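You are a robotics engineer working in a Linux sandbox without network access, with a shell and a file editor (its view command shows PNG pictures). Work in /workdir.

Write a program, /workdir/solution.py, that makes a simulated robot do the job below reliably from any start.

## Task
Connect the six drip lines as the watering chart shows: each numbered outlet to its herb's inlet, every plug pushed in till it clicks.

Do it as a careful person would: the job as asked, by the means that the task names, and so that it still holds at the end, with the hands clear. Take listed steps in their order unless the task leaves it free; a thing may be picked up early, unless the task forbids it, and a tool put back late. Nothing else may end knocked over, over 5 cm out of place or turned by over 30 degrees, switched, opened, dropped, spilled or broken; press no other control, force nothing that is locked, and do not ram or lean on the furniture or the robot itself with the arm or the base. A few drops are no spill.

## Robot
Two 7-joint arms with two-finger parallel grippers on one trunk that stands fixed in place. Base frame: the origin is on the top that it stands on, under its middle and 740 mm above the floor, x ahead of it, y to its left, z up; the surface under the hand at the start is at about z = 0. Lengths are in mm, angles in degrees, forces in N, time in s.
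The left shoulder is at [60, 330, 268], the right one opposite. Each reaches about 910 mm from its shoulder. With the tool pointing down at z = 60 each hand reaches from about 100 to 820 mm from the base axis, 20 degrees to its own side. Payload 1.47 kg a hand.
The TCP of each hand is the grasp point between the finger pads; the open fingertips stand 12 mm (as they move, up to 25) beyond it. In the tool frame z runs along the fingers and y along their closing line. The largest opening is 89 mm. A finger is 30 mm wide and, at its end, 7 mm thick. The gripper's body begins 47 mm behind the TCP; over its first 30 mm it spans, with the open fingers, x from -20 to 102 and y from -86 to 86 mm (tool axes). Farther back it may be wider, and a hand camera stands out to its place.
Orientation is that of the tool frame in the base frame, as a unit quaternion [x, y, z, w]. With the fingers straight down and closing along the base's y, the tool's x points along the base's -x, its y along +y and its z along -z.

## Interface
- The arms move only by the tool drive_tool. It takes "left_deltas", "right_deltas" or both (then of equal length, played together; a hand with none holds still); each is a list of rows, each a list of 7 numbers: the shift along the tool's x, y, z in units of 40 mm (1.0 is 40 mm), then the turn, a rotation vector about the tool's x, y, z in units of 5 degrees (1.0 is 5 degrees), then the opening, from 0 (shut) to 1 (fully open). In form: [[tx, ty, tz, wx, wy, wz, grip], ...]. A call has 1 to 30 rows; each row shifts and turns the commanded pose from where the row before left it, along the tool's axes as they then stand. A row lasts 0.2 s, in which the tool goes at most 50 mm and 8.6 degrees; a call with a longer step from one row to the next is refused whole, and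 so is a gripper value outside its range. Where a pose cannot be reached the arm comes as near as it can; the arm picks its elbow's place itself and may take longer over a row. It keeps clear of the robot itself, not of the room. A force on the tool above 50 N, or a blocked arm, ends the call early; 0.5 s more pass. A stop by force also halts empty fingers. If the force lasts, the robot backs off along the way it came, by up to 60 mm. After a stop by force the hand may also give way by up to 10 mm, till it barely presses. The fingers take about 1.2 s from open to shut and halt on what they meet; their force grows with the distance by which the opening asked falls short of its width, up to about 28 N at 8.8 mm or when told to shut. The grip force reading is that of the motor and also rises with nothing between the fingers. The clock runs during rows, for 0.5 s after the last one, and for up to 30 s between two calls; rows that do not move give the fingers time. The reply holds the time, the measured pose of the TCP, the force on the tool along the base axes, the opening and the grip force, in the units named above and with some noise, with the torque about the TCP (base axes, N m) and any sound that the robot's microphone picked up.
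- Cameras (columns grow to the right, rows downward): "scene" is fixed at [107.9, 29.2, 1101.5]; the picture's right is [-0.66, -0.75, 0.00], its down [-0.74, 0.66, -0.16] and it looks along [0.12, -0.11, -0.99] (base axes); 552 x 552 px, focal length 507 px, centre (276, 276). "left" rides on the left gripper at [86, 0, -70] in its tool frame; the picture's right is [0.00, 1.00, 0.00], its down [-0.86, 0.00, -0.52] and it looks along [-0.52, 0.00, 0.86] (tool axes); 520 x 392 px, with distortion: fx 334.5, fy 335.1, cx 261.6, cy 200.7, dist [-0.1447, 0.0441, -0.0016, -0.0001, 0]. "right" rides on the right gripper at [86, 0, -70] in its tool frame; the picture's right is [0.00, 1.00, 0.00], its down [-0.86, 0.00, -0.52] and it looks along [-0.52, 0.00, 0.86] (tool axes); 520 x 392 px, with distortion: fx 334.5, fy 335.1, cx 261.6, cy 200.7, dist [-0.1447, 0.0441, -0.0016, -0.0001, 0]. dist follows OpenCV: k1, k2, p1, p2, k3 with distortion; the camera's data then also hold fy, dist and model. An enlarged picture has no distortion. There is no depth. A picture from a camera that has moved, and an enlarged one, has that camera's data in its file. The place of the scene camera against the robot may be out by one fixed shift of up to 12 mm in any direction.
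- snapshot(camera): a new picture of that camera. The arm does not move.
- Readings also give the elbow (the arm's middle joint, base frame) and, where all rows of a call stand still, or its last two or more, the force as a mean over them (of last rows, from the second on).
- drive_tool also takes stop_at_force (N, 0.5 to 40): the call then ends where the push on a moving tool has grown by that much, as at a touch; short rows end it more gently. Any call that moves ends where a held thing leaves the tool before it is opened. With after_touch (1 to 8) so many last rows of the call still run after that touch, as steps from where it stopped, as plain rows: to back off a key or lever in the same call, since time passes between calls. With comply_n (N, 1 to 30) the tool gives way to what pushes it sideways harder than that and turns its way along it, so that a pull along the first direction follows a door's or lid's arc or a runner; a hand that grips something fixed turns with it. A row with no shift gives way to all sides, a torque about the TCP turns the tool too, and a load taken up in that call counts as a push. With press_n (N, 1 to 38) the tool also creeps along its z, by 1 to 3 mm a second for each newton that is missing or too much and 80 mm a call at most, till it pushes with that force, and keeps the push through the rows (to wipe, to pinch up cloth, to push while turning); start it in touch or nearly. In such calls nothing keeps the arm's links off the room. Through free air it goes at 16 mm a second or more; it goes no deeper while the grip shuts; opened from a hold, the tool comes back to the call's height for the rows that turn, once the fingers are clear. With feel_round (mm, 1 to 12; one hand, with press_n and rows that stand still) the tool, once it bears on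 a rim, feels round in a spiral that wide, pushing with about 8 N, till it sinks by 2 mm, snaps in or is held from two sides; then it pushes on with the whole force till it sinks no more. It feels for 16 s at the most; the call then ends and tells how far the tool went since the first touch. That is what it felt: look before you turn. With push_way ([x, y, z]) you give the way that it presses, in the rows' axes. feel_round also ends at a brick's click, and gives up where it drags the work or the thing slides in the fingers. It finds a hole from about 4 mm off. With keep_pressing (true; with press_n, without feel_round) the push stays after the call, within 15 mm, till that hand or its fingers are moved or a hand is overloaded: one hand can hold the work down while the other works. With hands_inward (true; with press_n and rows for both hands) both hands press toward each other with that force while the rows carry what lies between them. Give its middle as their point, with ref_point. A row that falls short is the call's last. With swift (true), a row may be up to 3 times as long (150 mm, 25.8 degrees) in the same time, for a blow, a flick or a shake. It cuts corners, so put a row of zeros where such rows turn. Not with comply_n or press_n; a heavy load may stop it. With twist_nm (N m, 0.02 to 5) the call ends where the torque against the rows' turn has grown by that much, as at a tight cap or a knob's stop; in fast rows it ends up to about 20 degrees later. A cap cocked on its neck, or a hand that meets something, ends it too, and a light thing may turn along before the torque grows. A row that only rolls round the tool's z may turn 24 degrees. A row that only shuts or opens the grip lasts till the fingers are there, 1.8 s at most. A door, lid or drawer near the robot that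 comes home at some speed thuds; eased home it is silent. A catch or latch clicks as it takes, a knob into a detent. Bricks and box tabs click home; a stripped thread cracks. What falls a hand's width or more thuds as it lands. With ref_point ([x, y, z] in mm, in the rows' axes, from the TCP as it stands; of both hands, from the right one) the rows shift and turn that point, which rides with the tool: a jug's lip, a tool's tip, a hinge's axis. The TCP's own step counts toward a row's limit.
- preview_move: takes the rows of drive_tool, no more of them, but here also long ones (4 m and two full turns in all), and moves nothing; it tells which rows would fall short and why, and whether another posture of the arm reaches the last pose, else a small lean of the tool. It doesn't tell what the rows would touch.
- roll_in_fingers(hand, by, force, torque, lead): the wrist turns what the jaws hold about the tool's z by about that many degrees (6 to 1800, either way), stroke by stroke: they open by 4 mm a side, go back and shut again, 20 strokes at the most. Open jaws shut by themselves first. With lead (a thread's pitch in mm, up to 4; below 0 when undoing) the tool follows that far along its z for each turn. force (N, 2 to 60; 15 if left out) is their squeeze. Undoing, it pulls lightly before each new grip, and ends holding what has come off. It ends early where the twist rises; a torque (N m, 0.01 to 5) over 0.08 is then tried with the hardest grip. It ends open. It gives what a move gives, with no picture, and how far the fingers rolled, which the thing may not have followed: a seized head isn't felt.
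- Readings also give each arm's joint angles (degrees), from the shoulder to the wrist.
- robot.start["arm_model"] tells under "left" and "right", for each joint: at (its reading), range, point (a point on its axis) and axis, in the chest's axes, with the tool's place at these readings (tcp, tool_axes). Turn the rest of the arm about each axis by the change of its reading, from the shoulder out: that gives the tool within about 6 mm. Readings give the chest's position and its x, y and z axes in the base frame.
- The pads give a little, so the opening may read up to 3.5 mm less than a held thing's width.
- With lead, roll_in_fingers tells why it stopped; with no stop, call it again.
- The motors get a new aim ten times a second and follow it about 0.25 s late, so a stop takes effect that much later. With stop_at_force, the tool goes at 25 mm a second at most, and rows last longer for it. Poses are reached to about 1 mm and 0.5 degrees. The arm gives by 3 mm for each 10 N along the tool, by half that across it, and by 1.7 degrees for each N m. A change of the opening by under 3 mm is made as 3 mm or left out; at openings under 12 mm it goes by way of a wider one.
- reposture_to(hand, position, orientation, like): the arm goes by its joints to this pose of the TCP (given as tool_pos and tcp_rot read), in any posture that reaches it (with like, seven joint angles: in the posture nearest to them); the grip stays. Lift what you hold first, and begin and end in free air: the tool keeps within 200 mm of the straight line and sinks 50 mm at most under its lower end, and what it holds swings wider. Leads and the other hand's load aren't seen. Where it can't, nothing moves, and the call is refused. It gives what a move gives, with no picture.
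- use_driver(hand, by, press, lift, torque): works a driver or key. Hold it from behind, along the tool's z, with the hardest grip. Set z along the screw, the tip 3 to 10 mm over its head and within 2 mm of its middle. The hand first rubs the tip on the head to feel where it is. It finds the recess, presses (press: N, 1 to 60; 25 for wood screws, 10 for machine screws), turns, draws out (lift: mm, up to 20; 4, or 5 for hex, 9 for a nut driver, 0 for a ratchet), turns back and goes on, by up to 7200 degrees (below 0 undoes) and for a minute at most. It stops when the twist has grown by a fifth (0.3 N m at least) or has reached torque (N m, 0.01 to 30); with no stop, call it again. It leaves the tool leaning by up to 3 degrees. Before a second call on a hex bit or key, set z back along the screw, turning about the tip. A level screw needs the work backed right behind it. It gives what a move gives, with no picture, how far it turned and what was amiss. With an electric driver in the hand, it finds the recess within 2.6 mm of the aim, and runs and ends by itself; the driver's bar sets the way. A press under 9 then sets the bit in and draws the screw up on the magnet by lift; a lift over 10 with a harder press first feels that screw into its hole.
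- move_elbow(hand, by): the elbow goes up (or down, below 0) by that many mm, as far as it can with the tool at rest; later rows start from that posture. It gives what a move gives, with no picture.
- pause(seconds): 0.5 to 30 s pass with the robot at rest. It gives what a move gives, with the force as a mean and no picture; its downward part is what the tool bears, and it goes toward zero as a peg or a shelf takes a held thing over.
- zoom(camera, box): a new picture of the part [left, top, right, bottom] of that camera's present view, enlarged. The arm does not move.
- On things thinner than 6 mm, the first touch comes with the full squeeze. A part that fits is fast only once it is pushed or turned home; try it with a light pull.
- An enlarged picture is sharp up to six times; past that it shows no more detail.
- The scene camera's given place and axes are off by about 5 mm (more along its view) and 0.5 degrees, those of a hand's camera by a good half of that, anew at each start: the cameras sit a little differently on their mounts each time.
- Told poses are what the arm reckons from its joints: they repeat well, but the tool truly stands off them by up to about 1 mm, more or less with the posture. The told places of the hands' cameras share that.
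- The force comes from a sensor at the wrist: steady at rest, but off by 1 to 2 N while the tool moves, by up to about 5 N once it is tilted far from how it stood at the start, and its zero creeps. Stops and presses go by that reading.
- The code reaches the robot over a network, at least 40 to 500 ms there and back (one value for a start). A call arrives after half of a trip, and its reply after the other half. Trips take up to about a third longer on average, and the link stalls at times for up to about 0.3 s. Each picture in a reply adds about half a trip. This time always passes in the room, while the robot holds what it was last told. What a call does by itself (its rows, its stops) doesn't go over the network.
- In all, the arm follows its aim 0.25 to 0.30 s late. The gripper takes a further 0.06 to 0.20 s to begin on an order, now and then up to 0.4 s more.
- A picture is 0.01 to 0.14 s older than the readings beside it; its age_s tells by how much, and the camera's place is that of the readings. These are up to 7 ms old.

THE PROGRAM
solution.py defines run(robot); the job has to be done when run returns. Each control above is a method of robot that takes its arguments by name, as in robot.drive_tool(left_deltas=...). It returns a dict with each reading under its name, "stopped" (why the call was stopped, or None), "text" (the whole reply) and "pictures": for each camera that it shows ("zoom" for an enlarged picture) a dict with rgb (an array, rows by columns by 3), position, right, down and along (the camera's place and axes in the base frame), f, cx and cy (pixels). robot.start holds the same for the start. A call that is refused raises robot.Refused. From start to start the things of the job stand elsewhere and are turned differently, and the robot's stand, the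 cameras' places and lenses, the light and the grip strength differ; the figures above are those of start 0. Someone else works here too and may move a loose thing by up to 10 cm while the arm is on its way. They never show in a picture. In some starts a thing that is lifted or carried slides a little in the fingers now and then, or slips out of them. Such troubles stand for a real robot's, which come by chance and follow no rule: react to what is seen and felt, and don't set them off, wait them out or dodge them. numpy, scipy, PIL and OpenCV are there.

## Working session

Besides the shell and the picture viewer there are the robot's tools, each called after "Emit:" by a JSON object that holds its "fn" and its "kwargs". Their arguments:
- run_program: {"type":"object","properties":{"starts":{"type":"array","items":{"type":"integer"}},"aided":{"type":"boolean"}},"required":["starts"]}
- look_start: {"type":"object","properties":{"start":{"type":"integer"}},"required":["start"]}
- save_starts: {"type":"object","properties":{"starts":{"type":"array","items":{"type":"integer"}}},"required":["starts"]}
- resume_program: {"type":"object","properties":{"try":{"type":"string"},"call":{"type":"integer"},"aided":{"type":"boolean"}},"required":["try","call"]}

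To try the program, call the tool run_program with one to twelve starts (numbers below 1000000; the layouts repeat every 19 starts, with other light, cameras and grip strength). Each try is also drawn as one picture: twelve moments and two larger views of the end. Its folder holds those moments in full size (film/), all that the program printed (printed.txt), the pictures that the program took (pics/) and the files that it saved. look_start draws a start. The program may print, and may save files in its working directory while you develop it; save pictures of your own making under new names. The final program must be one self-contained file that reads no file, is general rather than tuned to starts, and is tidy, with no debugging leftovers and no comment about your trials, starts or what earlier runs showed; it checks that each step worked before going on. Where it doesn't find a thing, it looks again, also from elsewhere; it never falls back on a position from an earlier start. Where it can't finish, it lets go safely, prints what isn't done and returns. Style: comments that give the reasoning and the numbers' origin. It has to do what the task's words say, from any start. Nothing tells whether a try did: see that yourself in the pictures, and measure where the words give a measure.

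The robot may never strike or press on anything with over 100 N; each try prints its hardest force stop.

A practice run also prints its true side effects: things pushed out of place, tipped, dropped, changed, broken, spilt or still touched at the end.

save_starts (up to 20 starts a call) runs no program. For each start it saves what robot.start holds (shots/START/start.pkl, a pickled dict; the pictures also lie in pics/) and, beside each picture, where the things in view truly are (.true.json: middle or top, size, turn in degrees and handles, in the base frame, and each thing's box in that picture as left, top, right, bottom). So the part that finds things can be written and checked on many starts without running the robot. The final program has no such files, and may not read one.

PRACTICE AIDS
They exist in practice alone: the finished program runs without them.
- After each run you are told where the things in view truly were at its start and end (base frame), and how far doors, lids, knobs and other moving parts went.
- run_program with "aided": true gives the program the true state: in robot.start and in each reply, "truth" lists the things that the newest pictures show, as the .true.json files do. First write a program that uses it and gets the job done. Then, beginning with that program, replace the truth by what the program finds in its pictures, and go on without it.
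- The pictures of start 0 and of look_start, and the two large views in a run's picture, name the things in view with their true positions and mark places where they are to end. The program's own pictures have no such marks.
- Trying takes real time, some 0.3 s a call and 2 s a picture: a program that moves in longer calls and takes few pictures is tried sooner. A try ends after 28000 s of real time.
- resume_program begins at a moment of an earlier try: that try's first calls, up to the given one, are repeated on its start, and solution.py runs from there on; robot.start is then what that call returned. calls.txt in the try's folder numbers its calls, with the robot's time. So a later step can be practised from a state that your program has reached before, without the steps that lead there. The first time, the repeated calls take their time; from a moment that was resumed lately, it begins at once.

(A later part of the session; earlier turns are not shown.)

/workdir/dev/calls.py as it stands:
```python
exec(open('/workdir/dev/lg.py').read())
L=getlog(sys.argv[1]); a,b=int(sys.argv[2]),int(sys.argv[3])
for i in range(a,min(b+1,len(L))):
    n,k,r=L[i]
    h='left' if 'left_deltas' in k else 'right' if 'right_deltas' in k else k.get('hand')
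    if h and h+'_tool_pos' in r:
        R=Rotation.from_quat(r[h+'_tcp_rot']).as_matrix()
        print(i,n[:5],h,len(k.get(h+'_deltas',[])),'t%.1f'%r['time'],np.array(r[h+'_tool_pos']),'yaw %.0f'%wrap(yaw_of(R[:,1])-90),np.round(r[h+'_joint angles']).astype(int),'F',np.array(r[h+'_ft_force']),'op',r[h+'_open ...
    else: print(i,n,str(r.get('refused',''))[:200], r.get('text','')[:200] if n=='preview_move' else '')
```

```bash
cd /workdir && cp -r src src_050 && ls && wc -l src/* && python3 dev/calls.py 050_start168 0 634 | grep -B6 -A3 "its limit" | cut -c1-400
```

```text
chartdata.pkl
dev
pics
runs
shots
solution.py
solution_027.py
solution_040.py
src
src_016
src_017
src_019
src_021
src_026
src_027
src_030
src_039
src_043
src_048
src_050
start0
   89 src/a_head.py
  100 src/b_geom.py
  271 src/c_motion.py
   58 src/d_fit.py
  208 src/e_rig.py
  244 src/f_plug.py
  365 src/g_work.py
  443 src/h_job.py
 1778 total
580 drive left 2 t1035.0 [410.1 329.7  61.7] yaw -0 [  27   -8  -29  159   -9   21 -174] F [-18.8  -0.1   2.5] op 16.1  
581 drive left 2 t1036.1 [411.2 329.7  61.2] yaw -0 [  27   -7  -29  159   -9   21 -174] F [-21.4  -0.3   2.1] op 16.1  
582 drive left 2 t1037.2 [412.5 330.1  60.7] yaw -0 [  28   -7  -30  159   -9   20 -174] F [-22.7  -1.4   1.7] op 16.1  
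583 drive left 2 t1038.2 [414.7 329.9  60.6] yaw -0 [  28   -7  -29  159   -9   20 -174] F [-23.1  -0.3   0.2] op 16.1  
584 drive left 2 t1039.3 [416.7 329.8  60.5] yaw -0 [  28   -6  -29  158   -9   20 -174] F [-23.2  -0.4   0.1] op 16.1  
585 drive left 2 t1040.4 [420.8 329.9  60.6] yaw 0 [  28   -6  -30  158   -8   18 -175] F [-20.9   2.2  -2.6] op 15.5 snap 
586 drive left 2 t1041.1 [421.3 329.7  61.1] yaw 0 [  28   -6  -30  159   -7   18 -175] F [-1.2 -0.2 -0.5] op 16.1  stopped in row 1 (left hand): the force on the tool passed its limit at 50 N (the readings are from after the 
587 drive left 1 t1042.2 [421.3 329.7  61.1] yaw 0 [  28   -6  -30  159   -7   18 -175] F [-0.5  0.1 -0.3] op 20.8  
588 drive left 4 t1043.7 [412.9 330.3 110.4] yaw 0 [  24  -18  -26  158  -15   30 -170] F [ 0.6  0.1 -0.1] op 20.8  
589 zoom  
```

```bash
cd /workdir && cat src/h_job.py
```

```text
# --------------------------------------------------------------- the whole job

@dataclass
class Step:
    plug: Plug
    socket: Socket
    action: str                    # "connect"; or first "shift" the plug or "pull" its line to a better place
    grip: Grip = PLAIN
    hand: Hand = None
    folded: bool = False
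    blame: float = 1.0             # how much a failure of this step speaks against trying it again


class Job:
    def __init__(self, robot):
        self.link = Link(robot)
        self.hands = {1: Hand(self.link, "left"), -1: Hand(self.link, "right")}
        self.sockets = []
        self.middle = np.zeros(3)  # of the outlets
        self.plans = {}            # the newest plan of each side
        self.loose = {1: [], -1: []}
        self.tried = []            # all steps so far

    def park(self, hand):
        """Have a hand wait off to its side, and farther out if the rig stands toward that side."""
        position, axes = hand.parking
        hand.travel((position + max(hand.side * self.middle[1], 0) * heading(90 * hand.side), axes))

    def use(self, side, opening=FULL_OPENING, folded=False):
        """A hand that is ready to work. One arm works at a time."""
        self.park(self.hands[-side])
        hand = self.hands[side]
        hand.asked = opening
        hand.settle(folded)
        return hand

    def side_of(self, point):
        return 1 if point[1] > self.middle[1] else -1

    def off_middle(self, point):
        return abs(point[1] - self.middle[1])

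    # ---- looking

    def survey(self, stagger, first):
        """Find the sockets along the whole front, and read from the chart which belong together."""
        views = []
        for side in (first, -first):
            hand = self.use(side)
            hand.mount_error = np.zeros(3)
            own = []
            # The views aim beyond the mat, 155 mm apart, so that each socket is in two pictures
            # at least. The outer ones turn outward with the arm, which spares the last joint.
            for y in (535, 380, 225, 70):
                aim = np.array([440 + stagger, side * (y - stagger), 230])
                yaw = side * max(side * yaw_of(aim - hand.foot) + 5, 0)
                hand.travel(hand.pose_for_eye(aim - 200 * heading(yaw), attitude(yaw, 22)))
                own.append((hand.snapshot(), hand.axes))
            hand.mount_error = mount_error(hand.camera, [view for view, _ in own])
            print('mount', hand.mount_error)  #DBG
            for view, axes in own:
                view.eye += axes @ hand.mount_error
                views.append(view)
        sockets = make_sockets(find_rings(views), views)
        self.middle = np.mean([socket.centre for socket in sockets if socket.is_outlet], 0)
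        # The chart stands on the back of the outlets' box.
        hand.travel(hand.pose_for_eye(self.middle + [-250, stagger, 330], attitude(0, 40)))
        pair_sockets(sockets, read_chart(hand.snapshot(), self.middle + [95, 0, 55]), views)
        self.sockets = sockets
        for s in sockets: print(s.name, s.centre, '%.1f' % yaw_of(s.axis), s.partner.name)  #DBG

    def look_over(self, side, again=False):
        """Find the loose plugs on one side of the outlets. Looking again, from elsewhere, adds to them."""
        hand = self.use(side)
        # The camera looks straight down between the open fingers, and is clear of its own arm.
        centre = at_height(self.middle + [-160, side * 280, 0], LYING)
        eye = centre + ([-50, -side * 90, 440] if again else [10, 0, 480])
        hand.travel(hand.pose_for_eye(eye, attitude(90 * side, -22 if again else -31, -7 * side * again)))
        corners = np.array([[i, j, 0] for i in (160, -160) for j in (150, -150)])
        views = [hand.zoom(centre + [0, y, 0] + corners) for y in (-145, 145)]
        plan = self.plans[side] = Plan(views, centre - [190, 310, 0], centre + [190, 310, 0], LYING, self.middle[0])
        found = [plug for colour in COLOURS for plug in plan.plugs(colour) if self.is_loose(plug, plan)]
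        if again:
            found += [old for old in self.loose[side] if not any(old.is_near(plug, 15) for plug in found)]
        self.loose[side] = found
        print('loose', side, ' '.join('%s(%d,%d|%d %.2f %d)' % (p.colour[0], p.centre[0], p.centre[1], p.yaw, p.clarity, plan.obstacle(PLAIN.soles(p), p, found)) for p in self.loose[side]))  #DBG
        PLANS.append((len(self.link.robot.log) - 1, side, plan.corner, cv2.imencode('.jpg', np.uint8(np.clip(plan.rgb * plan.seen[..., None], 0, 255)))[1]))  #DBG

    def is_loose(self, plug, plan):
        """Not a plug that sits in its socket, nor a part of the robot's white feet."""
        return (not any(s.colour == plug.colour and np.linalg.norm(plan.view.onto(s.seat, plan.z) - plug.centre) < 22
                        for s in self.sockets)
                and all(np.linalg.norm(plug.centre - hand.foot) > 75 for hand in self.hands.values())
                and plug.centre[0] < self.middle[0] - 3)

    def inspect(self):
        """Look at every plug that was put in. One that is not home any more is pressed again, or struck off."""
        for i in range(0, len(self.sockets), 3):
            group = [socket for socket in self.sockets[i:i + 3] if socket.colour]
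            if group:
                seats = np.array([socket.seat for socket in group])
                hand = self.use(self.side_of(seats[0]))
                hand.travel(hand.pose_for_eye(seats.mean(0) + [-140, 0, 175], attitude(0, TILT)))
                view = hand.zoom(seats, 35)
                for socket in group:
                    socket.gap = gap_at(socket, view)
                    if socket.gap > FLUSH:
                        hand.asked = 2 * BODY_RADIUS + PLAY
                        hand.travel(raised(PLAIN.pose(socket.seat - 6 * socket.axis, socket.yaw), 50))
                        secure(hand, socket)

    # ---- choosing

    def namesakes(self, plug):
        return [other for other in self.loose[1] + self.loose[-1]
                if other.colour == plug.colour and not other.is_near(plug, 30)]

    def sockets_for(self, plug):
        """The sockets that this plug may go to, each with a cost that sets the order of the work.

        A line that is carried back over one that lies on it hooks round it and
        may not reach. So all first ends go to outlets, beginning with the line
        next to the rig, and then the second ends to inlets, from the middle out.
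        The lines lie staggered: the ends that stick out go first, which bares
        the others. A left end takes the left socket of its pair, so that no
        line has to be turned round.
        """
        used = [socket for socket in self.sockets if socket.colour == plug.colour]
        if used:
            return [(180 + self.off_middle(s.partner.centre) / 2, s.partner) for s in used if not s.partner.colour]
        side, outer = self.side_of(plug.centre), True
        other = max(self.namesakes(plug), key=lambda p: p.clarity, default=None)
        if other:
            side = np.sign(plug.centre[1] - other.centre[1])
            outer = side == self.side_of((plug.centre + other.centre) / 2)
        order = (self.middle[0] - plug.centre[0]) / 1.5 + 50 * (not outer)
        return [(order + 90 * (not s.is_outlet) + min(map(self.off_middle, (s.centre, s.partner.centre))) / 8, s)
                for s in self.sockets
                if not s.colour and not s.partner.colour and side * (s.centre[1] - s.partner.centre[1]) > 0]

    def arms_for(self, start, goal, margin=4):
        """The ways to carry something from one tool pose to another, as (effort, hand, folded), easiest first."""
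        if not is_clear(start, self.middle - margin * heading(0)):
            return []
        ways = []
        for hand, folded in itertools.product(self.hands.values(), (False, True)):
            # A wrist is folded only near its foot. It then stands 130 mm out beyond
            # the hand, where the tallest plant must not be.
            if folded and (np.linalg.norm(hand.arm_line(start)) > 330 or start[0][0] > self.middle[0] - 130):
                continue
            effort = hand.effort(start, goal, folded)
            if effort < np.inf:
                ways.append((effort, hand, folded))
        return sorted(ways, key=lambda way: way[0])

    def tried_on(self, plug):
        """The steps that were of no use, since this plug still lies where it lay."""
        return [step for step in self.tried if step.plug.is_near(plug, 12)]

    def steps_for(self, plug, socket, side):
        """What could be done with a plug, as (cost, step). What has been of no use costs more each time."""
        plan, tried = self.plans[side], self.tried_on(plug)
        covered = plan.cover(plug, NOSE + 2 * BODY_HALF + BOOT) > NOSE + 3
        options = [(22, Step(plug, socket, "pull"))]
        for action, grip in [("connect", PLAIN), *(("shift", grip) for grip in GRIPS)]:
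            if any(other.colour and grip.meets(plug, other) for other in self.sockets):
                continue
            start, goal = grip.pose(plug.centre, plug.yaw), PLAIN.pose(socket.seat, socket.yaw)
            # A line under a finger can be rolled away, a plug cannot.
            obstacle = plan.obstacle(grip.soles(plug), plug, self.loose[side])
            cost = 25 * covered + np.interp(obstacle, [0, 2 * LINE_RADIUS, 14], [0, 5, 35])
            cost += 25 * any(grip.pinches(plug, other) for other in self.loose[side])
            if action == "shift":
                goal, cost = start, cost + 12 + grip.tilt / 9 + 2 * (grip.turn % 90 != 0)
            options += [(cost + effort / 10, Step(plug, socket, action, grip, hand, folded))
                        for effort, hand, folded in self.arms_for(start, goal, -2 if grip.by_ends else 4)]
        # A line has two plugs: one that is less clear than two others is hardly real.
        clearer = (sum(other.clarity > plug.clarity for other in self.namesakes(plug))
                   + sum(s.colour == plug.colour for s in self.sockets))
        doubt = 300 * max(0.7 - plug.clarity, 0) + 400 * (clearer >= 2) + 3 * len(tried) ** 2
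        for cost, step in options:
            alike = [old for old in tried if (old.action, old.grip.by_ends) == (step.action, step.grip.by_ends)]
            same = [old for old in alike if old.grip.turn == step.grip.turn]
            same += [old for old in same if (old.grip, old.hand, old.folded) == (step.grip, step.hand, step.folded)]
            yield cost + doubt + sum(10 * old.blame for old in alike) + sum(3 * old.blame for old in same), step

    def steps_to_clear(self, plug, side):
        """What could be done ahead of its turn with a plug that is in the way, as (cost, step)."""
        moved = sum(step.plug.colour == plug.colour and step.action != "connect" for step in self.tried)
        for _, socket in sorted(self.sockets_for(plug), key=lambda option: option[0])[:1]:
            for cost, step in self.steps_for(plug, socket, side):
                # A line to an outer inlet would lie across the ends that have yet to be carried inward.
                if step.action != "connect" or self.off_middle(socket.centre) < TANGLE + 40:
                    yield cost + 5 * moved ** 2, step

    def best_step(self):
        options = []
        for side, plugs in self.loose.items():
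            for plug in plugs:
                burden = self.plans[side].burden(plug, plugs)
                if burden: print('   burden', burden.colour, 'on', plug.colour, side)  #DBG
                for order, socket in self.sockets_for(plug):
                    options += [(order + 45 * bool(burden) + cost, step)
                                for cost, step in self.steps_for(plug, socket, side)]
                    if burden:
                        options += [(order + cost, step) for cost, step in self.steps_to_clear(burden, side)]
                # A plug that has got among the loops or under the sockets is fetched out before more lines bury it.
                if self.off_middle(plug.centre) < TANGLE or plug.centre[0] > self.middle[0] - OVERHANG:
                    options += self.steps_to_clear(plug, side)
        return min(options, key=lambda option: option[0])[1] if options else None

    def choose(self):
        """The best next step, by a fresh look at both sides, and by a second one while a plug is missing."""
        first = self.side_of(self.tried[-1].plug.centre) if self.tried else 1
        for again in (False, True):
            for side in (-first, first) if again else (first, -first):
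                self.look_over(side, again)
            known = [socket.colour for socket in self.sockets]
            known += [plug.colour for plug in self.loose[1] + self.loose[-1] if plug.clarity > 0.65]
            if all(known.count(colour) >= 2 for colour in COLOURS):
                break
        return self.best_step()

    def free_spot(self, step, pulled=None):
        """A near place where the plug would lie with room round it, and from where an arm can plug it in."""
        plug = step.plug
        side = self.side_of(plug.centre if step.socket.is_outlet else step.socket.centre)
        plan, own_plan = self.plans[side], self.plan_of(plug)
        spots = plan.points[::6, ::6][plan.seen[::6, ::6]]
        x, y, _ = (spots - self.middle).T
        spots = spots[(x > -235) & (x < -80) & (np.abs(y) > TANGLE + 40) & (np.abs(y) < 480)]
        shifts = (spots - plug.centre) * [1, 1, 0]
        lengths = np.linalg.norm(shifts, axis=1)
        cost = (lengths / 100) ** 2 + (lengths < 35) + np.linalg.norm(spots - step.socket.centre, axis=1) / 300
        cost += 30 * plan.share(plan.others(plug.colour), spots, plug.axis, range(-44, 33, 4), range(-28, 29, 4))
        # The line will run about straight from a point well behind the plug. It should neither
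        # cross the other loose ends nor be bowed, since then it springs back.
        root = own_plan.end_of(own_plan.follow(plug.colour, plug.centre, 240))
        line = root + (spots - root)[:, None] * np.linspace(0.15, 1, 80)[:, None]
        for colour in {other.colour for other in self.loose[side]} - {plug.colour}:
            cost += 2.5 * plan.at(plan.masks[colour].round(), line).max(1)
        cost += np.maximum(np.linalg.norm(plug.centre - root) - np.linalg.norm(spots - root, axis=1), 0) / 50
        # Toward the mat's middle line, since the plug springs part of the way back.
        cost += ((spots[:, 0] - self.middle[0] + 155) / 65) ** 2
        if pulled is not None:
            cost += 2 * np.maximum(0.7 - unit(shifts) @ pulled, 0)
        goal = PLAIN.pose(step.socket.seat, step.socket.yaw)
        for spot in spots[np.argsort(cost)]:
            there = step.grip.pose(spot, plug.yaw)
            if step.hand and not (is_clear(there, self.middle - 10 * heading(0))
                                  and step.hand.effort(there, there, step.folded) < np.inf):
                continue
            # Let go, the plug swings as its line wills.
            if all(self.arms_for(PLAIN.pose(spot, plug.yaw + swing), goal) for swing in (0, 15, -15)):
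                return spot
        raise Setback("there is no free place on the mat")

    def plan_of(self, plug):
        return self.plans[1 if plug in self.loose[1] else -1]

    # ---- doing

    def pinch_line(self, plug):
        """Take a line as near to its plug as the fingers fit: (hand, place, way to the plug)."""
        def pinch(place, way):
            return at_height(place, MAT + FINGER_REACH), attitude(yaw_of(way))

        # Where pulling was of no use, places farther along come first, and one among other lines will do.
        futile = sum(old.action == "pull" for old in self.tried_on(plug)[:-1])
        crowded = futile > 0 or self.off_middle(plug.centre) < TANGLE / 2
        holds = sorted(self.plan_of(plug).holds_on_line(plug, plug.centre, 300, crowded),
                       key=lambda hold: np.linalg.norm(hold[0] - plug.centre) < 60 * (futile % 4))
        for (place, way), facing in itertools.product(holds, (1, -1)):
            arms = self.arms_for(pinch(place, facing * way), pinch(place, facing * way))
            if arms:
                break
        else:
            raise Setback(f"the fingers fit nowhere round the {plug.colour} line")
        _, hand, folded = arms[0]
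        # Before the outlets the line lies up on others, at a height that one picture does not tell. There
        # the fingers open wider, and only a piece that runs along the line of sight is seen where it is.
        heaped = self.off_middle(place) < TANGLE / 2
        self.use(hand.side, LINE_OPENING + 7 * heaped, folded).travel(look_pose(hand, place, yaw_of(facing * way)))
        close = Plan([hand.zoom(place, 55)], place - 60, place + 60, MAT + LINE_RADIUS, self.middle[0])
        holds = [(spot, along * np.sign(along @ way)) for spot, along in close.holds_on_line(plug, place, 30, crowded)
                 if abs(along @ way) > 0.9 * heaped]
        holds = [(spot, along) for spot, along in holds if is_clear(pinch(spot, facing * along), self.middle)]
        if not holds:
            raise Setback(f"the fingers do not fit round the {plug.colour} line")
        place, way = holds[0]
        if not any(reach_down(hand, pinch(place, facing * way), 18 if crowded else 2.5) for _ in range(2)):
            raise Setback(f"the fingers find no room at the {plug.colour} line")
        hand.set_opening(LINE_RADIUS)
        print('pinched', place, hand.position, hand.opening)  #DBG
        if not 1.25 * LINE_RADIUS < hand.opening < 3.2 * LINE_RADIUS:
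            raise Setback(f"the {plug.colour} line is not in the fingers")
        return hand, place, way

    def pull(self, step):
        """Bring a plug to a free place by its line."""
        plug, plan = step.plug, self.plan_of(step.plug)
        hand, place, way = self.pinch_line(plug)
        # A short end is stiff and goes where the hand goes; a long one can only be pulled.
        length = np.linalg.norm(place - plug.centre)
        shift = at_height(self.free_spot(step, -way if length > 65 else None) - plug.centre, 0)
        # The plug is first drawn out backward from under whatever lies across it.
        cover, height = plan.cover(plug, min(length, 65) + BODY_HALF + NOSE), 35
        if self.off_middle(place) < TANGLE / 2:
            # Before the outlets there is no way through the loops but over them.
            cover, height = 0, CARRY + min(length, 65) / 2
        start = hand.position
        drawn, goal = (start - way * (cover + 12 * (cover > 0)), hand.axes), (start + shift, hand.axes)
        print('shift', shift, 'length %.0f' % length, 'drawn', drawn[0] - hand.position)  #DBG
        if not hand.drive(raised(hand.pose, 8), raised(drawn, 8), raised(drawn, height), raised(goal, height),
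                          raised(goal, 4), step=10, stop_at_force=5):
            # A taut line would stay caught on the fingers.
            hand.shift(20 * unit(start - hand.position), step=5, stop_at_force=10)
        let_go(hand)

    def approach(self, step):
        """Bring the step's hand over its plug and look at that closely: (plug, view)."""
        plug, grip = step.plug, step.grip
        hand = self.use(step.hand.side, grip.widths[1] + PLAY, step.folded)
        above = look_pose(hand, plug.centre, plug.yaw)
        if step.action == "shift" or not is_clear(above, self.middle):
            above = raised(grip.pose(plug.centre, plug.yaw), 95)
        hand.travel(above)
        plug, view = examine(hand, plug, self.plan_of(plug).view, self.middle[0])
        print('close', plug.centre, 'yaw %.1f pitch %.1f roll %.1f clarity %.2f' % (plug.yaw, plug.pitch, plug.roll, plug.clarity), TRUE(hand, plug))  #DBG
        # At its ends the fingertips stand out less than the plug itself, so there they need no margin.
        if not is_clear(grip.pose(plug.centre, plug.yaw), self.middle + 2 * grip.by_ends * heading(0)):
            raise Setback(f"the {plug.colour} plug lies too close to the boxes")
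        return plug, view

    def shift(self, step):
        """Take a plug that cannot be plugged in from where it lies, and lay it in a better place."""
        spot = self.free_spot(step)
        plug, view = self.approach(step)
        goal = step.grip.pose(spot, plug.yaw)
        pick(step.hand, step.grip, plug, [view], [goal])
        lay_down(step.hand, goal, 25)

    def connect(self, step):
        hand, socket = step.hand, step.socket
        plug, view = self.approach(step)
        onward = [PLAIN.pose(at_height(socket.seat - STAGING * socket.axis, CARRY), socket.yaw),
                  PLAIN.pose(socket.centre, socket.yaw)]
        hold = Hold(hand, pick(hand, PLAIN, plug, [view], onward))
        origin = hand.pose
        # A line that is plugged in at its other end is not tugged: 5 N may pull a plug out. But where
        # it drags through other lines, each new try may pull a little harder.
        tries = sum(old.action == "connect" and old.socket is socket for old in self.tried)
        pull = (2 if socket.partner.colour else 5) + min(2 * tries, 10)
        try:
            # Backward first, or the nose may lift a line that hangs before it.
            hold.carry(raised(origin, 3), (origin[0] - 15 * heading(plug.yaw) + 8 * UP, origin[1]),
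                       raised(origin, CARRY - hold.plug.centre[2]))
            print('aloft', hand.opening, hand.reading('grip_force'))  #DBG
            hand.set_opening(0)
            print('squeezed', hand.opening, hand.reading('grip_force'))  #DBG
            if not PLAIN.holds(hand) or hand.opening > 2 * BODY_RADIUS + 0.1:
                raise Setback(f"the {plug.colour} plug did not come up cleanly")
            start, goal = hand.pose, hold.before(socket)
            # A first end is carried back along its own line. Low down, that would push the other end
            # about the table; twice as high, the line rolls up into a loop and the other end stays.
            arc = 0 if socket.partner.colour else CARRY
            aloft = start[0] + 0.15 * (goal[0] - start[0]) + arc * UP, start[1]
            hold.carry(aloft, *hand.sweep(aloft, raised(goal, arc)), goal, stop_at_force=pull)
            step.blame = 0.5       # the plug has got this far, so it lay well enough
            if not any(hold.insert(socket) for _ in range(3)):
                raise Setback(f"the {plug.colour} plug did not click into {socket.name}")
        except Setback:
            # Back the way it came, which leaves the lines in their order; but not up onto another line.
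            hold.check()
            if hold.depth(socket) > -40:
                hold.carry(hold.before(socket))
            lay_down(hand, origin if plug.centre[2] < LYING + 4 else PLAIN.pose(self.free_spot(step), plug.yaw), 50)
            raise
        socket.colour = plug.colour
        let_go(hand)
        secure(hand, socket)
        if not socket.colour:
            raise Setback(f"the {plug.colour} plug did not stay in {socket.name}")

    def recover(self):
        """After a setback: hands open and up, whatever they were doing."""
        for hand in self.hands.values():
            if hand.position[2] < 70 or hand.is_closed:
                let_go(hand)
            if hand.is_wedged:
                hand.settle(hand.folded)

    def work(self):
        for hand in self.hands.values():
            # The hands may start above the plants: up first, then back.
            x, y, z = hand.position
            hand.move((np.array([x, y, max(z, 300)]), hand.axes),
                      (np.array([min(x, hand.foot[0] + LANE + 40), y, 320]), hand.axes))
        # Each new try looks from other places, and at the chart with the other hand's camera.
        for stagger, first in ((0, -1), (25, 1), (-25, -1), (40, 1)):
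            try:
                self.survey(stagger, first)
                break
            except Setback as setback:
                print(f"Looking again: {setback}.")
        for _ in range(6 * len(self.sockets)):
            try:
                if all(socket.colour for socket in self.sockets) or "pop" in self.link.sounds:
                    self.link.sounds = ""
                    self.inspect()
                    if all(socket.colour for socket in self.sockets):
                        return
                step = self.choose()
                if not step:
                    break
                print('STEP t=%.0f' % self.link.state['time'], step.action, step.plug.colour, step.plug.centre, (step.socket.name, step.hand and step.hand.name, step.folded), step.grip.turn, step.grip.tilt)  #DBG
                self.tried.append(step)
                {"connect": self.connect, "shift": self.shift, "pull": self.pull}[step.action](step)
            except Setback as setback:
                print(f"Trying again: {setback}.")
                self.recover()
                self.n = getattr(self, 'n', 0) + 1  #DBG
                if self.n > MAXFAIL: return  #DBG
        self.inspect()


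def run(robot):
    job = Job(robot)
    try:
        job.work()
    except Exception as error:     # whatever ends the work, the hands still have to let go
        print(f"Stopped: {error}.")
    with contextlib.suppress(Setback):
        job.recover()
        for hand in job.hands.values():
            job.park(hand)
    undone = [socket.name for socket in job.sockets if not socket.is_done]
    if not job.sockets:
        print("Not done: the sockets or the chart could not be made out, so no line is connected.")
    elif undone:
        print(f"Not done: no plug is home in {', '.join(undone)}.")
    else:
        print("All six lines are connected as the chart shows.")
```

```bash
cd /workdir && cat src/g_work.py
```

```text
# ----------------------------------------------------------- handling one plug

@dataclass(frozen=True)
class Grip:
    """A way to take a plug: how far the hand is turned against it, and how far it leans back.

    Only the plain one serves to plug in. The others get a plug away from a box, an arm's foot
    or a neighbour. Turned by a quarter, the fingers stand on the boot and the nose and take
    the body by its ends, so that they need no free ground at all.
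    """
    turn: int = 0
    tilt: float = TILT

    @property
    def by_ends(self):
        return self.turn % 180 != 0

    @property
    def widths(self):
        """The least and the most that the body measures between the fingers."""
        return (2 * BODY_HALF, 2 * BODY_HALF) if self.by_ends else (14.0, 2 * BODY_RADIUS)

    def holds(self, hand):
        return self.widths[0] - 1.5 < hand.opening < self.widths[1] + 1.5

    def pose(self, centre, yaw, pitch=0.0, lean=0.0):
        """The tool pose with the body's middle there."""
        # From the heels to that middle the tips rise by 3 mm from the mat, or by 5 mm to the top of the boot.
        rise, below = (5, 5 - BOOT_RADIUS) if self.by_ends else (3, 6.7)
        heel = np.array([-rise / np.tan(np.radians(self.tilt)), 0, -below])
        axes = Rotation.from_euler("ZY", [yaw, -pitch], True).as_matrix() @ attitude(self.turn, self.tilt, lean)
        return centre - axes @ (HEEL - heel @ attitude(0, self.tilt)), axes

    def pinches(self, plug, other):
        """Whether the nose of another plug would get between the fingers too."""
        position, axes = self.pose(plug.centre, plug.yaw)
        along, aside, _ = np.abs((other.tip - position) @ axes)
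        return not other.is_near(plug, 15) and along < 17 and aside < (self.widths[1] + PLAY) / 2 + 3

    def meets(self, plug, socket):
        """Whether the open fingers would come down on a plug in that socket. Up there they are 14 mm thick."""
        position, axes = self.pose(plug.centre, plug.yaw)
        along, aside, _ = np.abs((socket.seat - np.outer([-8, 8, 20], socket.axis) - position) @ axes).T - BODY_RADIUS
        return bool(((along < 15) & (aside < (self.widths[1] + PLAY) / 2 + 14)).any())

    def soles(self, plug):
        """Points all over the ends of the open fingers as they stand at a plug."""
        position, axes = self.pose(plug.centre, plug.yaw)
        aside = np.outer([1, -1], (self.widths[1] + PLAY) / 2 + np.arange(1, 7)).ravel()
        return position + np.array(list(itertools.product(range(-14, 15, 2), aside, [FINGER_REACH]))) @ axes.T


PLAIN = Grip()
WIPING = Grip(0, 2 * TILT)         # leaning back so far, the hand has room to touch the face with its fingertips
GRIPS = [*(Grip(turn, tilt) for turn in (0, 180) for tilt in (TILT, 16, 25)),
         *(Grip(turn, tilt) for turn in (90, -90) for tilt in (12, 25)),
         # A little askew, the hand can stand square to a box; the closing fingers turn the plug.
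         *(Grip(turn, 12) for turn in (80, 100, -80, -100))]


def is_clear(pose, face, plants=23):
    """Whether the hand keeps off the sockets' face, the plugs in it, and the plants so much farther back."""
    x, _, z = (pose[0] + HAND_CORNERS @ pose[1].T - face).T
    # The boxes end 70 mm above the sockets. Only the fingertips fit between seated plugs.
    return bool((x < np.select([z > 70, (z < 20) & (HAND_CORNERS[:, 2] < 0)], [plants, -45], -1)).all())


def has_room(pose, socket):
    """Whether the hand is clear before that socket. No plants grow on the outlets' box."""
    return is_clear(pose, socket.centre, 50) if socket.is_outlet else is_clear(pose, socket.centre)


def raised(pose, by):
    return pose[0] + by * UP, pose[1]


def look_pose(hand, point, yaw):
    """The camera nearly above a point and clear of the fingers, so that the ground on both sides shows."""
    return hand.pose_for_eye(point - 60 * heading(yaw) + 170 * UP, attitude(yaw, 3))


def examine(hand, plug, overview, front):
    """Find a plug again from close by, as it may lie up on other lines or have been moved: (plug, view)."""
    view = hand.zoom(plug.centre, 60)
    found = []
    for z in LYING + np.arange(0, 50, 10):
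        expected = overview.onto(plug.centre, z)
        for seen in Plan([view], expected - 70, expected + 70, z, front).plugs(plug.colour):
            off = np.linalg.norm(seen.centre - expected)
            if off < 30:
                found.append((seen.clarity - off / 200 - z / 400, seen))
    if not found:
        raise Setback(f"the {plug.colour} plug is not where it was seen")
    return fit_plug([view], max(found, key=lambda entry: entry[0])[1], [2, 2, 3, 5, 6, 12]), view


def reach_down(hand, pose, leeway=2.5):
    """Set the open fingers firmly down at a pose. False if they first had to roll a line out of their way."""
    hand.move(raised(pose, 18), step=10, stop_at_force=8)
    # The moving arm's own sway can pass for a touch, so an early stop gets a second go.
    for _ in range(2):
        hand.drive(raised(pose, -3), step=2.5, stop_at_force=4)
        print('   down', hand.position - pose[0], hand.force, bool(hand.link.state['stopped']))  #DBG
        early = hand.position[2] - pose[0][2]
        if early < leeway:
            break
    if early > max(leeway, 12):
        raise Setback("the fingers came down on a plug")
    # About 6 N, or a plug that rolls as it is squeezed would lift the hand off itself.
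    hand.shift(-2 * UP)
    if early >= leeway:
        opening = hand.asked
        hand.set_opening(opening + 28)
        hand.shift(20 * UP)
        hand.asked = opening
    return early < leeway


def pick(hand, grip, plug, views, onward):
    """Take a plug by its body, to go on through those poses. Gives the plug as it was last seen."""
    # Close to an arm's foot the hand has to lean away from it.
    for lean in np.sign(heading(plug.yaw + grip.turn)[1]) * np.array([0, 3, 6]):
        pose = grip.pose(plug.centre, plug.yaw, 0, lean)
        if hand.reaches(pose, raised(pose, CARRY), *onward):
            break
    else:
        raise Setback(f"the {hand.name} arm cannot take the {plug.colour} plug where it has to go")
    for _ in range(1 if grip.by_ends else 3):
        # A second, lower view gives the height: the plug may be lying on another line.
        hand.move(raised(pose, 32), stop_at_force=8)
        plug = fit_plug([*views, hand.zoom(plug.centre, 28)], plug, [2, 2, 3 if views else 0.7, 3, 5, 12])
        print('pick', plug.centre, 'yaw %.1f pitch %.1f roll %.1f clarity %.2f lean %d' % (plug.yaw, plug.pitch, plug.roll, plug.clarity, lean), hand.joints, TRUE(hand, plug))  #DBG
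        if plug.clarity < 1.95:
            raise Setback(f"the {plug.colour} plug does not show clearly")
        pose = grip.pose(plug.centre, plug.yaw, np.clip(plug.pitch, -20 if grip == PLAIN else -8, 8), lean)
        if reach_down(hand, pose):
            break
        views = []                 # the plug may have been stirred since
    else:
        raise Setback(f"the fingers find no room at the {plug.colour} plug")
    # Only a little under its width: fingers that shut on top of a plug that slips out would strike it hard.
    hand.set_opening(grip.widths[0] - 2.5)
    print('shut', hand.opening, hand.force, hand.position[2], hand.link.state['stopped'])  #DBG
    if not grip.holds(hand):
        raise Setback(f"the fingers missed the {plug.colour} plug")
    return plug


def lay_down(hand, pose, height):
    """Put a plug down with the tool at that pose, or on the way there if its line holds it back."""
    here, axes = hand.pose
    # The hand rises at a slant, to get out from under what may hang above the plug.
    aloft = at_height(here + 0.3 * (pose[0] - here), max(here[2], pose[0][2] + height)), axes
    hand.drive(raised(hand.pose, 5), aloft, *hand.sweep(aloft, raised(pose, height)), step=10, stop_at_force=5)
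    hand.drive((at_height(hand.position, pose[0][2]), hand.axes), step=4, stop_at_force=4)
    print('laid', hand.position - pose[0], hand.opening)  #DBG
    let_go(hand)


def let_go(hand):
    """Open just enough to pass the neighbours, and rise clear."""
    hand.set_opening(max(hand.opening, 2 * BODY_RADIUS) + PLAY if hand.is_closed else hand.asked)
    hand.shift(-50 * hand.axes[:, 2], step=15)


class Hold:
    """A plug in the plain grip."""

    def __init__(self, hand, plug):
        self.hand, self.pose, self.width = hand, hand.pose, hand.opening
        position, axes = self.pose
        # Closing, the pads centre the plug and turn it along themselves.
        flatten = np.eye(3) - np.outer(axes[:, 1], axes[:, 1])
        self.seen = replace(plug, centre=position + flatten @ (plug.centre - position),
                            axis=unit(flatten @ plug.axis))

    @property
    def plug(self):
        return self.seen.carried(self.pose, self.hand.pose)

    def check(self):
        if not PLAIN.holds(self.hand):
            raise Setback(f"the {self.seen.colour} plug has slipped out of the fingers")

    def facing(self, socket, depth):
        """The tool pose with the plug level and its nose so deep in a socket (below 0: before it)."""
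        position, axes = self.pose
        along, tip = self.seen.axis @ axes, (self.seen.tip - position) @ axes
        yaw, tilt = socket.yaw - np.degrees(np.arcsin(along[1])), np.degrees(np.arctan2(along[2], -along[0]))
        # If need be, the hand leans back a little more; the plug then swivels in the pads as it goes in.
        for extra in range(0, 11, 2):
            wanted = attitude(yaw, tilt + extra)
            if has_room((socket.centre + NOSE * socket.axis - wanted @ tip, wanted), socket):
                break
        return socket.centre + depth * socket.axis - wanted @ tip, wanted

    def before(self, socket):
        """The pose at carrying height from which a socket is approached."""
        return raised(self.facing(socket, NOSE - STAGING), CARRY - socket.centre[2])

    def carry(self, *poses, **options):
        self.hand.move(*poses, step=20, turn=6, **options)
        self.check()

    def measure(self, view):
        """See how the plug lies in the fingers by now. Gives how far its tip is from where it was thought."""
        before = self.plug
        # The opening tells the roll but for its sign; the pads give by 0.25 mm.
        roll = np.degrees(np.arccos(np.clip((self.hand.opening + 0.25) / (2 * BODY_RADIUS), 0.866, 1)))
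        guess = replace(before, roll=30.0 if roll > 20 else 0.0)
        # One picture leaves the distance open. So the height is taken to be what it was,
        # unless the plug has rolled on a pad, which changes the opening.
        ahead, up = (1, 2) if abs(self.hand.opening - self.width) > 1 else (3, 0.35)
        self.seen = fit_plug([view], guess, [ahead, 0.4, up, 1, 5, 5])
        self.pose, self.width = self.hand.pose, self.hand.opening
        p = self.seen; print('in hand', p.centre - before.centre, 'tip', p.tip - before.tip, 'yaw %.1f pitch %.1f roll %.1f clarity %.2f opening %.1f' % (p.yaw - before.yaw, p.pitch - before.pitch, p.roll, p.clarity, self.hand.opening), TRUE(self.hand, p))  #DBG
        return np.linalg.norm(self.seen.tip - before.tip)

    def depth(self, socket):
        return float((self.plug.tip - socket.centre) @ socket.axis)

    def correct(self, socket):
        """Take the nose to be touching the rim. That fixes its place on the camera's line of sight."""
        farther = MOUTH - self.depth(socket)
        sight = self.seen.tip - self.pose[0] - self.pose[1] @ self.hand.camera.eye
        self.seen = replace(self.seen, centre=self.seen.centre + sight * farther / (sight @ self.seen.axis))
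        print('corrected %.1f' % farther)  #DBG

    @property
    def clicked(self):
        return "snap" in self.hand.link.sounds

    def has_entered(self, socket):
        return self.clicked or self.depth(socket) > (MOUTH + CATCH) / 2

    def is_lodged(self, socket):
        """Whether the nose is in the hole, and so cannot be moved to either side."""
        aside, forces = np.cross(UP, socket.axis), []
        for by in (2.5, -5, 2.5):
            self.hand.shift(by * aside)
            forces.append(self.hand.force @ aside)
        print('lodged?', np.array(forces))  #DBG
        return forces[1] - forces[0] > 5

    def push_home(self, socket, rest, in_hole=False):
        """Push harder step by step till the plug is home. False if it bore on the rim, and so got no full push."""
        hand, axis = self.hand, socket.axis
        axes, home = self.facing(socket, 0)[1], False
        for _ in range(22):
            push, depth = (rest - hand.force) @ axis, self.depth(socket)
            print('   push %.1f' % self.depth(socket), hand.force - rest, turn_between(axes, hand.axes), self.plug.tip - socket.centre)  #DBG
            if push > (FIRM_PUSH if home else GRIPPED_PUSH if in_hole or self.has_entered(socket) else 9):
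                break
            # The plug may roll out of the fingers, or slide back through them till the hand nears the boxes.
            if not (PLAIN.holds(hand) and has_room((hand.position - axis, axes), socket)):
                break
            if not hand.push_on(axis, axes, rest):
                break
            # The click comes some 3 mm before the end of the way, so the push goes on till the plug stands.
            home = self.clicked and self.depth(socket) < depth + 0.7
        entered = self.has_entered(socket)
        # A light push is left, since a pull of 5 N may undo the plug.
        hand.ease(rest - 3 * axis)
        return entered

    def aim(self, socket):
        """Hold the plug just before the socket, and find both in one picture: the camera's errors then cancel."""
        hand = self.hand
        for _ in range(3):
            # From above, so that a line before the socket is laid down and not pushed into it.
            position, axes = self.facing(socket, -STAND_OFF)
            self.carry((at_height(position, hand.position[2]), axes), (position, axes))
            view = hand.zoom([self.plug.centre - BODY_HALF * socket.axis, socket.centre], 13)
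            hole, clarity = fit_ring([view], socket.centre, socket.axis, 0.8)
            print('ring', hole - socket.centre, 'clarity %.2f' % clarity, hand.joints)  #DBG
            if clarity > 1.4 and np.linalg.norm(hole - socket.centre) < 12:
                socket.centre = hole
            if self.measure(view) < 2.5:
                break
        if self.seen.clarity < 1.2 or not has_room(self.facing(socket, NOSE), socket):
            raise Setback(f"the {self.seen.colour} plug sits badly in the fingers")

    def insert(self, socket):
        """Push the plug in. If it may be let go there, True; if not, it is drawn back."""
        hand, axis = self.hand, socket.axis
        self.aim(socket)
        rest = hand.force
        hand.link.sounds = hand.link.sounds.replace("snap", "")
        self.carry(self.facing(socket, -6))
        hand.drive(self.facing(socket, 5), step=2, stop_at_force=10)
        print('entered %.1f' % self.depth(socket), self.plug.tip - socket.centre, hand.force, bool(hand.link.state['stopped']))  #DBG
        pushed = self.push_home(socket, rest)
        # The nose may slip off the rim into the hole as the hand gives way. If not, it feels for it.
        if not (pushed or self.has_entered(socket)):
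            self.correct(socket)
            hand.drive(rest=2, press_n=10, feel_round=4, push_way=(axis @ hand.axes).tolist())
            print('felt %.1f' % self.depth(socket), self.plug.tip - socket.centre, hand.force, hand.link.state['stopped'])  #DBG
        pushed = pushed or self.push_home(socket, rest, in_hole="sank" in str(hand.link.state["stopped"]))
        print('clicked', self.clicked, pushed, 'depth %.1f' % self.depth(socket), self.plug.tip - socket.centre, hand.force - rest)  #DBG
        # A plug that sticks before the catch, or has left the fingers there, can be pressed home from behind.
        if self.clicked or not PLAIN.holds(hand) or pushed and self.is_lodged(socket):
            return True
        hand.shift(-(STAND_OFF + self.depth(socket)) * axis, step=4)
        return False


def gap_at(socket, view):
    """How far the body of the socket's plug stands off the face in a picture; infinite if it shows no plug there."""
    # It is either home, or hangs loosely before the catch.
    plug = max((fit_plug([view], Plug(socket.colour, socket.seat - gap * socket.axis, socket.axis), spread)
                for gap, spread in ((0, [2.5, 1.2, 1.2, 1, 1, 12]), (7, [2.5, 1.5, 1.5, 3, 3, 12]))),
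               key=lambda fit: fit.clarity)
    if plug.clarity < 1.5:
        return np.inf
    # One picture leaves the distance open, but the nose is at the hole's height.
    front = view.onto(plug.centre + BODY_HALF * plug.axis, socket.centre[2])
    # The ring's upper edge tells best where the face is, if it shows above the body.
    gaps = np.arange(0, NOSE - 2, 0.1)
    centres, arc = front + gaps[:, None, None] * socket.axis, spokes(socket.axis, np.arange(40, 141, 5))
    brass = blur(view.rgb[..., 1] - view.rgb[..., 2], 0.8)
    inner, outer = (sample(brass, view.project(centres + (RING_OUTER + d) * arc)) for d in (-0.5, 0.5))
    edge = np.arcsinh((inner - outer) / 10).mean(1)
    print('seated?', socket.name, socket.colour, plug.centre - socket.seat, 'clarity %.2f' % plug.clarity, 'gap %.1f %.1f edge %.1f' % ((socket.centre - front) @ socket.axis, gaps[edge.argmax()], edge.max()))  #DBG
    return gaps[edge.argmax()] if edge.max() > 1.5 else (socket.centre - front) @ socket.axis


def press(hand, socket):
    """Push a plug home that stands off the face, after freeing a line that may be caught in the gap."""
    # The fingertips find the face, and wipe down it on both sides of the plug, to 5 mm below its body.
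    position, axes = raised(WIPING.pose(socket.seat - 6 * socket.axis, socket.yaw), 30)
    hand.move((position, axes), step=10, stop_at_force=8)
    hand.drive((position + 10 * socket.axis, axes), step=1, stop_at_force=3)
    print('touched', hand.position - position, hand.force, bool(hand.link.state['stopped']))  #DBG
    top = hand.position - socket.axis, axes
    hand.drive(top, raised(top, -42), step=5, stop_at_force=12)
    print('wiped', hand.position - position, hand.force, bool(hand.link.state['stopped']))  #DBG
    # Upright and loosely round the boot, the fingers' edges bear on the body's back and cannot slip.
    # They are 30 mm wide, and set out from 3 mm behind it.
    behind = (socket.centre - (socket.gap + 2 * BODY_HALF + 18) * socket.axis + (FINGER_REACH - 10) * UP,
              attitude(socket.yaw))
    hand.move((position, axes), raised(behind, 30), behind, step=5, stop_at_force=8)
    hand.set_opening(2 * BOOT_RADIUS + 0.5)
    print('behind', hand.position - socket.centre, hand.opening, hand.force)  #DBG
    rest = hand.force
    for _ in range(22):
        print('   press', hand.position - socket.centre, hand.opening, hand.force - rest)  #DBG
        if not ((rest - hand.force) @ socket.axis < HARDEST_PUSH and has_room(hand.pose, socket)
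                and hand.push_on(socket.axis, behind[1], rest)):
            break
    hand.ease(rest)
    print('back', hand.position - socket.centre, hand.opening, hand.force)  #DBG
    let_go(hand)


def secure(hand, socket):
    """See from close above that the socket's plug sits flush, or make it so. If it is gone, it is struck off."""
    socket.gap = gap_at(socket, hand.zoom(socket.seat, 30))
    while FLUSH < socket.gap < np.inf and socket.pressed < 4:
        socket.pressed += 1
        press(hand, socket)
        socket.gap = gap_at(socket, hand.zoom(socket.seat, 30))
    if socket.gap == np.inf:
        socket.colour = None
```

```bash
cd /workdir && python3 dev/calls.py 050_start168 566 600 | cut -c1-330; sed -n '586,590p' runs/050_start168/calls.txt | cut -c1-900
```

```text
566 drive left 1 t1011.8 [324.5 150.9  29.1] yaw 100 [  8   1  28 155 -11  31 -34] F [-0.6  3.8  6.4] op 20.5  
567 drive left 1 t1013.3 [324.7 150.   29.3] yaw 100 [  8   1  28 155 -11  31 -34] F [-0.2  1.4  5.9] op 16.1  
568 drive left 5 t1014.9 [324.  150.7  80.7] yaw 100 [ 10 -10  27 154  -1  42 -42] F [ 0.3  0.1 -0.7] op 16.1  
569 drive left 1 t1015.8 [324.2 150.6  80.5] yaw 100 [ 10 -10  27 153  -1  42 -42] F [ 0.2  0.2 -0.6] op 16.1  
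570 drive left 20 t1023.9 [344.4 328.8  81.5] yaw -0 [  16  -27  -20  171  -18   28 -168] F [ 0.3 -0.6 -0.4] op 16.1  
571 drive left 4 t1025.4 [388.2 329.6  62.8] yaw -1 [  25  -12  -28  163  -14   22 -171] F [ 0.2 -0.3 -0.3] op 16.1  
572 zoom  
573 drive left 1 t1026.7 [394.3 329.5  63.5] yaw 0 [  25  -11  -28  162  -14   21 -170] F [ 0.  -0.6 -0.2] op 16.1  
574 drive left 6 t1028.6 [404.  329.6  63.4] yaw -0 [  26   -9  -29  160  -12   21 -172] F [-2.1 -0.7 -0.5] op 16.1  
575 drive left 2 t1029.6 [405.3 329.6  62.8] yaw -0 [  26   -9  -28  160  -12   21 -172] F [-4.7 -0.5  0.3] op 16.1  
576 drive left 2 t1030.7 [405.9 329.6  62.3] yaw -0 [  27   -9  -29  160  -11   21 -173] F [-7.5 -0.2  1. ] op 16.1  
577 drive left 2 t1031.8 [407.8 329.9  62. ] yaw -0 [  27   -8  -29  160  -11   20 -172] F [-8.7  0.   1.1] op 16.1  
578 drive left 2 t1032.9 [408.9 329.8  62.2] yaw -0 [  27   -8  -29  160  -10   20 -173] F [-12.8  -0.3   3.6] op 16.1  
579 drive left 2 t1033.9 [409.4 329.7  62.1] yaw -0 [  27   -8  -29  159  -10   21 -173] F [-15.9  -0.1   3.1] op 16.1  
580 drive left 2 t1035.0 [410.1 329.7  61.7] yaw -0 [  27   -8  -29  159   -9   21 -174] F [-18.8  -0.1   2.5] op 16.1  
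581 drive left 2 t1036.1 [411.2 329.7  61.2] yaw -0 [  27   -7  -29  159   -9   21 -174] F [-21.4  -0.3   2.1] op 16.1  
582 drive left 2 t1037.2 [412.5 330.1  60.7] yaw -0 [  28   -7  -30  159   -9   20 -174] F [-22.7  -1.4   1.7] op 16.1  
583 drive left 2 t1038.2 [414.7 329.9  60.6] yaw -0 [  28   -7  -29  159   -9   20 -174] F [-23.1  -0.3   0.2] op 16.1  
584 drive left 2 t1039.3 [416.7 329.8  60.5] yaw -0 [  28   -6  -29  158   -9   20 -174] F [-23.2  -0.4   0.1] op 16.1  
585 drive left 2 t1040.4 [420.8 329.9  60.6] yaw 0 [  28   -6  -30  158   -8   18 -175] F [-20.9   2.2  -2.6] op 15.5 snap 
586 drive left 2 t1041.1 [421.3 329.7  61.1] yaw 0 [  28   -6  -30  159   -7   18 -175] F [-1.2 -0.2 -0.5] op 16.1  stopped in row 1 (left hand): the force on the tool passed its limit at 50 N (the readings are from after the 
587 drive left 1 t1042.2 [421.3 329.7  61.1] yaw 0 [  28   -6  -30  159   -7   18 -175] F [-0.5  0.1 -0.3] op 20.8  
588 drive left 4 t1043.7 [412.9 330.3 110.4] yaw 0 [  24  -18  -26  158  -15   30 -170] F [ 0.6  0.1 -0.1] op 20.8  
589 zoom  
590 drive left 23 t1050.6 [290.5 257.  385.2] yaw 90 [ 12 -49 -14 135  20  92 -87] F [ 0.1 -0.1 -0.3] op 88.7  
591 zoom  
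592 zoom  
593 drive left 8 t1053.5 [279.9 402.8 331.7] yaw 90 [  3 -50 -13 138  -9  92 -96] F [ 0.2  0.3 -0.1] op 88.7  
594 drive right 8 t1055.8 [ 288.4 -377.7  385.1] yaw -90 [ 22 -51 -35 127   4  99 -92] F [ 1.3 -0.2 -1.3] op 88.7  
595 zoom  
596 zoom  
597 drive right 14 t1061.1 [ 326.2 -350.9  113.3] yaw -96 [ 15 -32 -19 165 -18  48 -73] F [ 1.   0.1 -1.1] op 21.1  
598 zoom  
599 preview_move  every row is in reach
600 drive right 2 t1065.2 [ 335.1 -308.6   61.5] yaw -96 [ 19 -17 -13 166 -19  34 -61] F [ 0.9 -0.3 -0.8] op 20.8  
586 1041.1 s drive_tool
587 1042.2 s drive_tool
588 1043.7 s drive_tool
589 1043.8 s zoom
590 1050.6 s drive_tool
```

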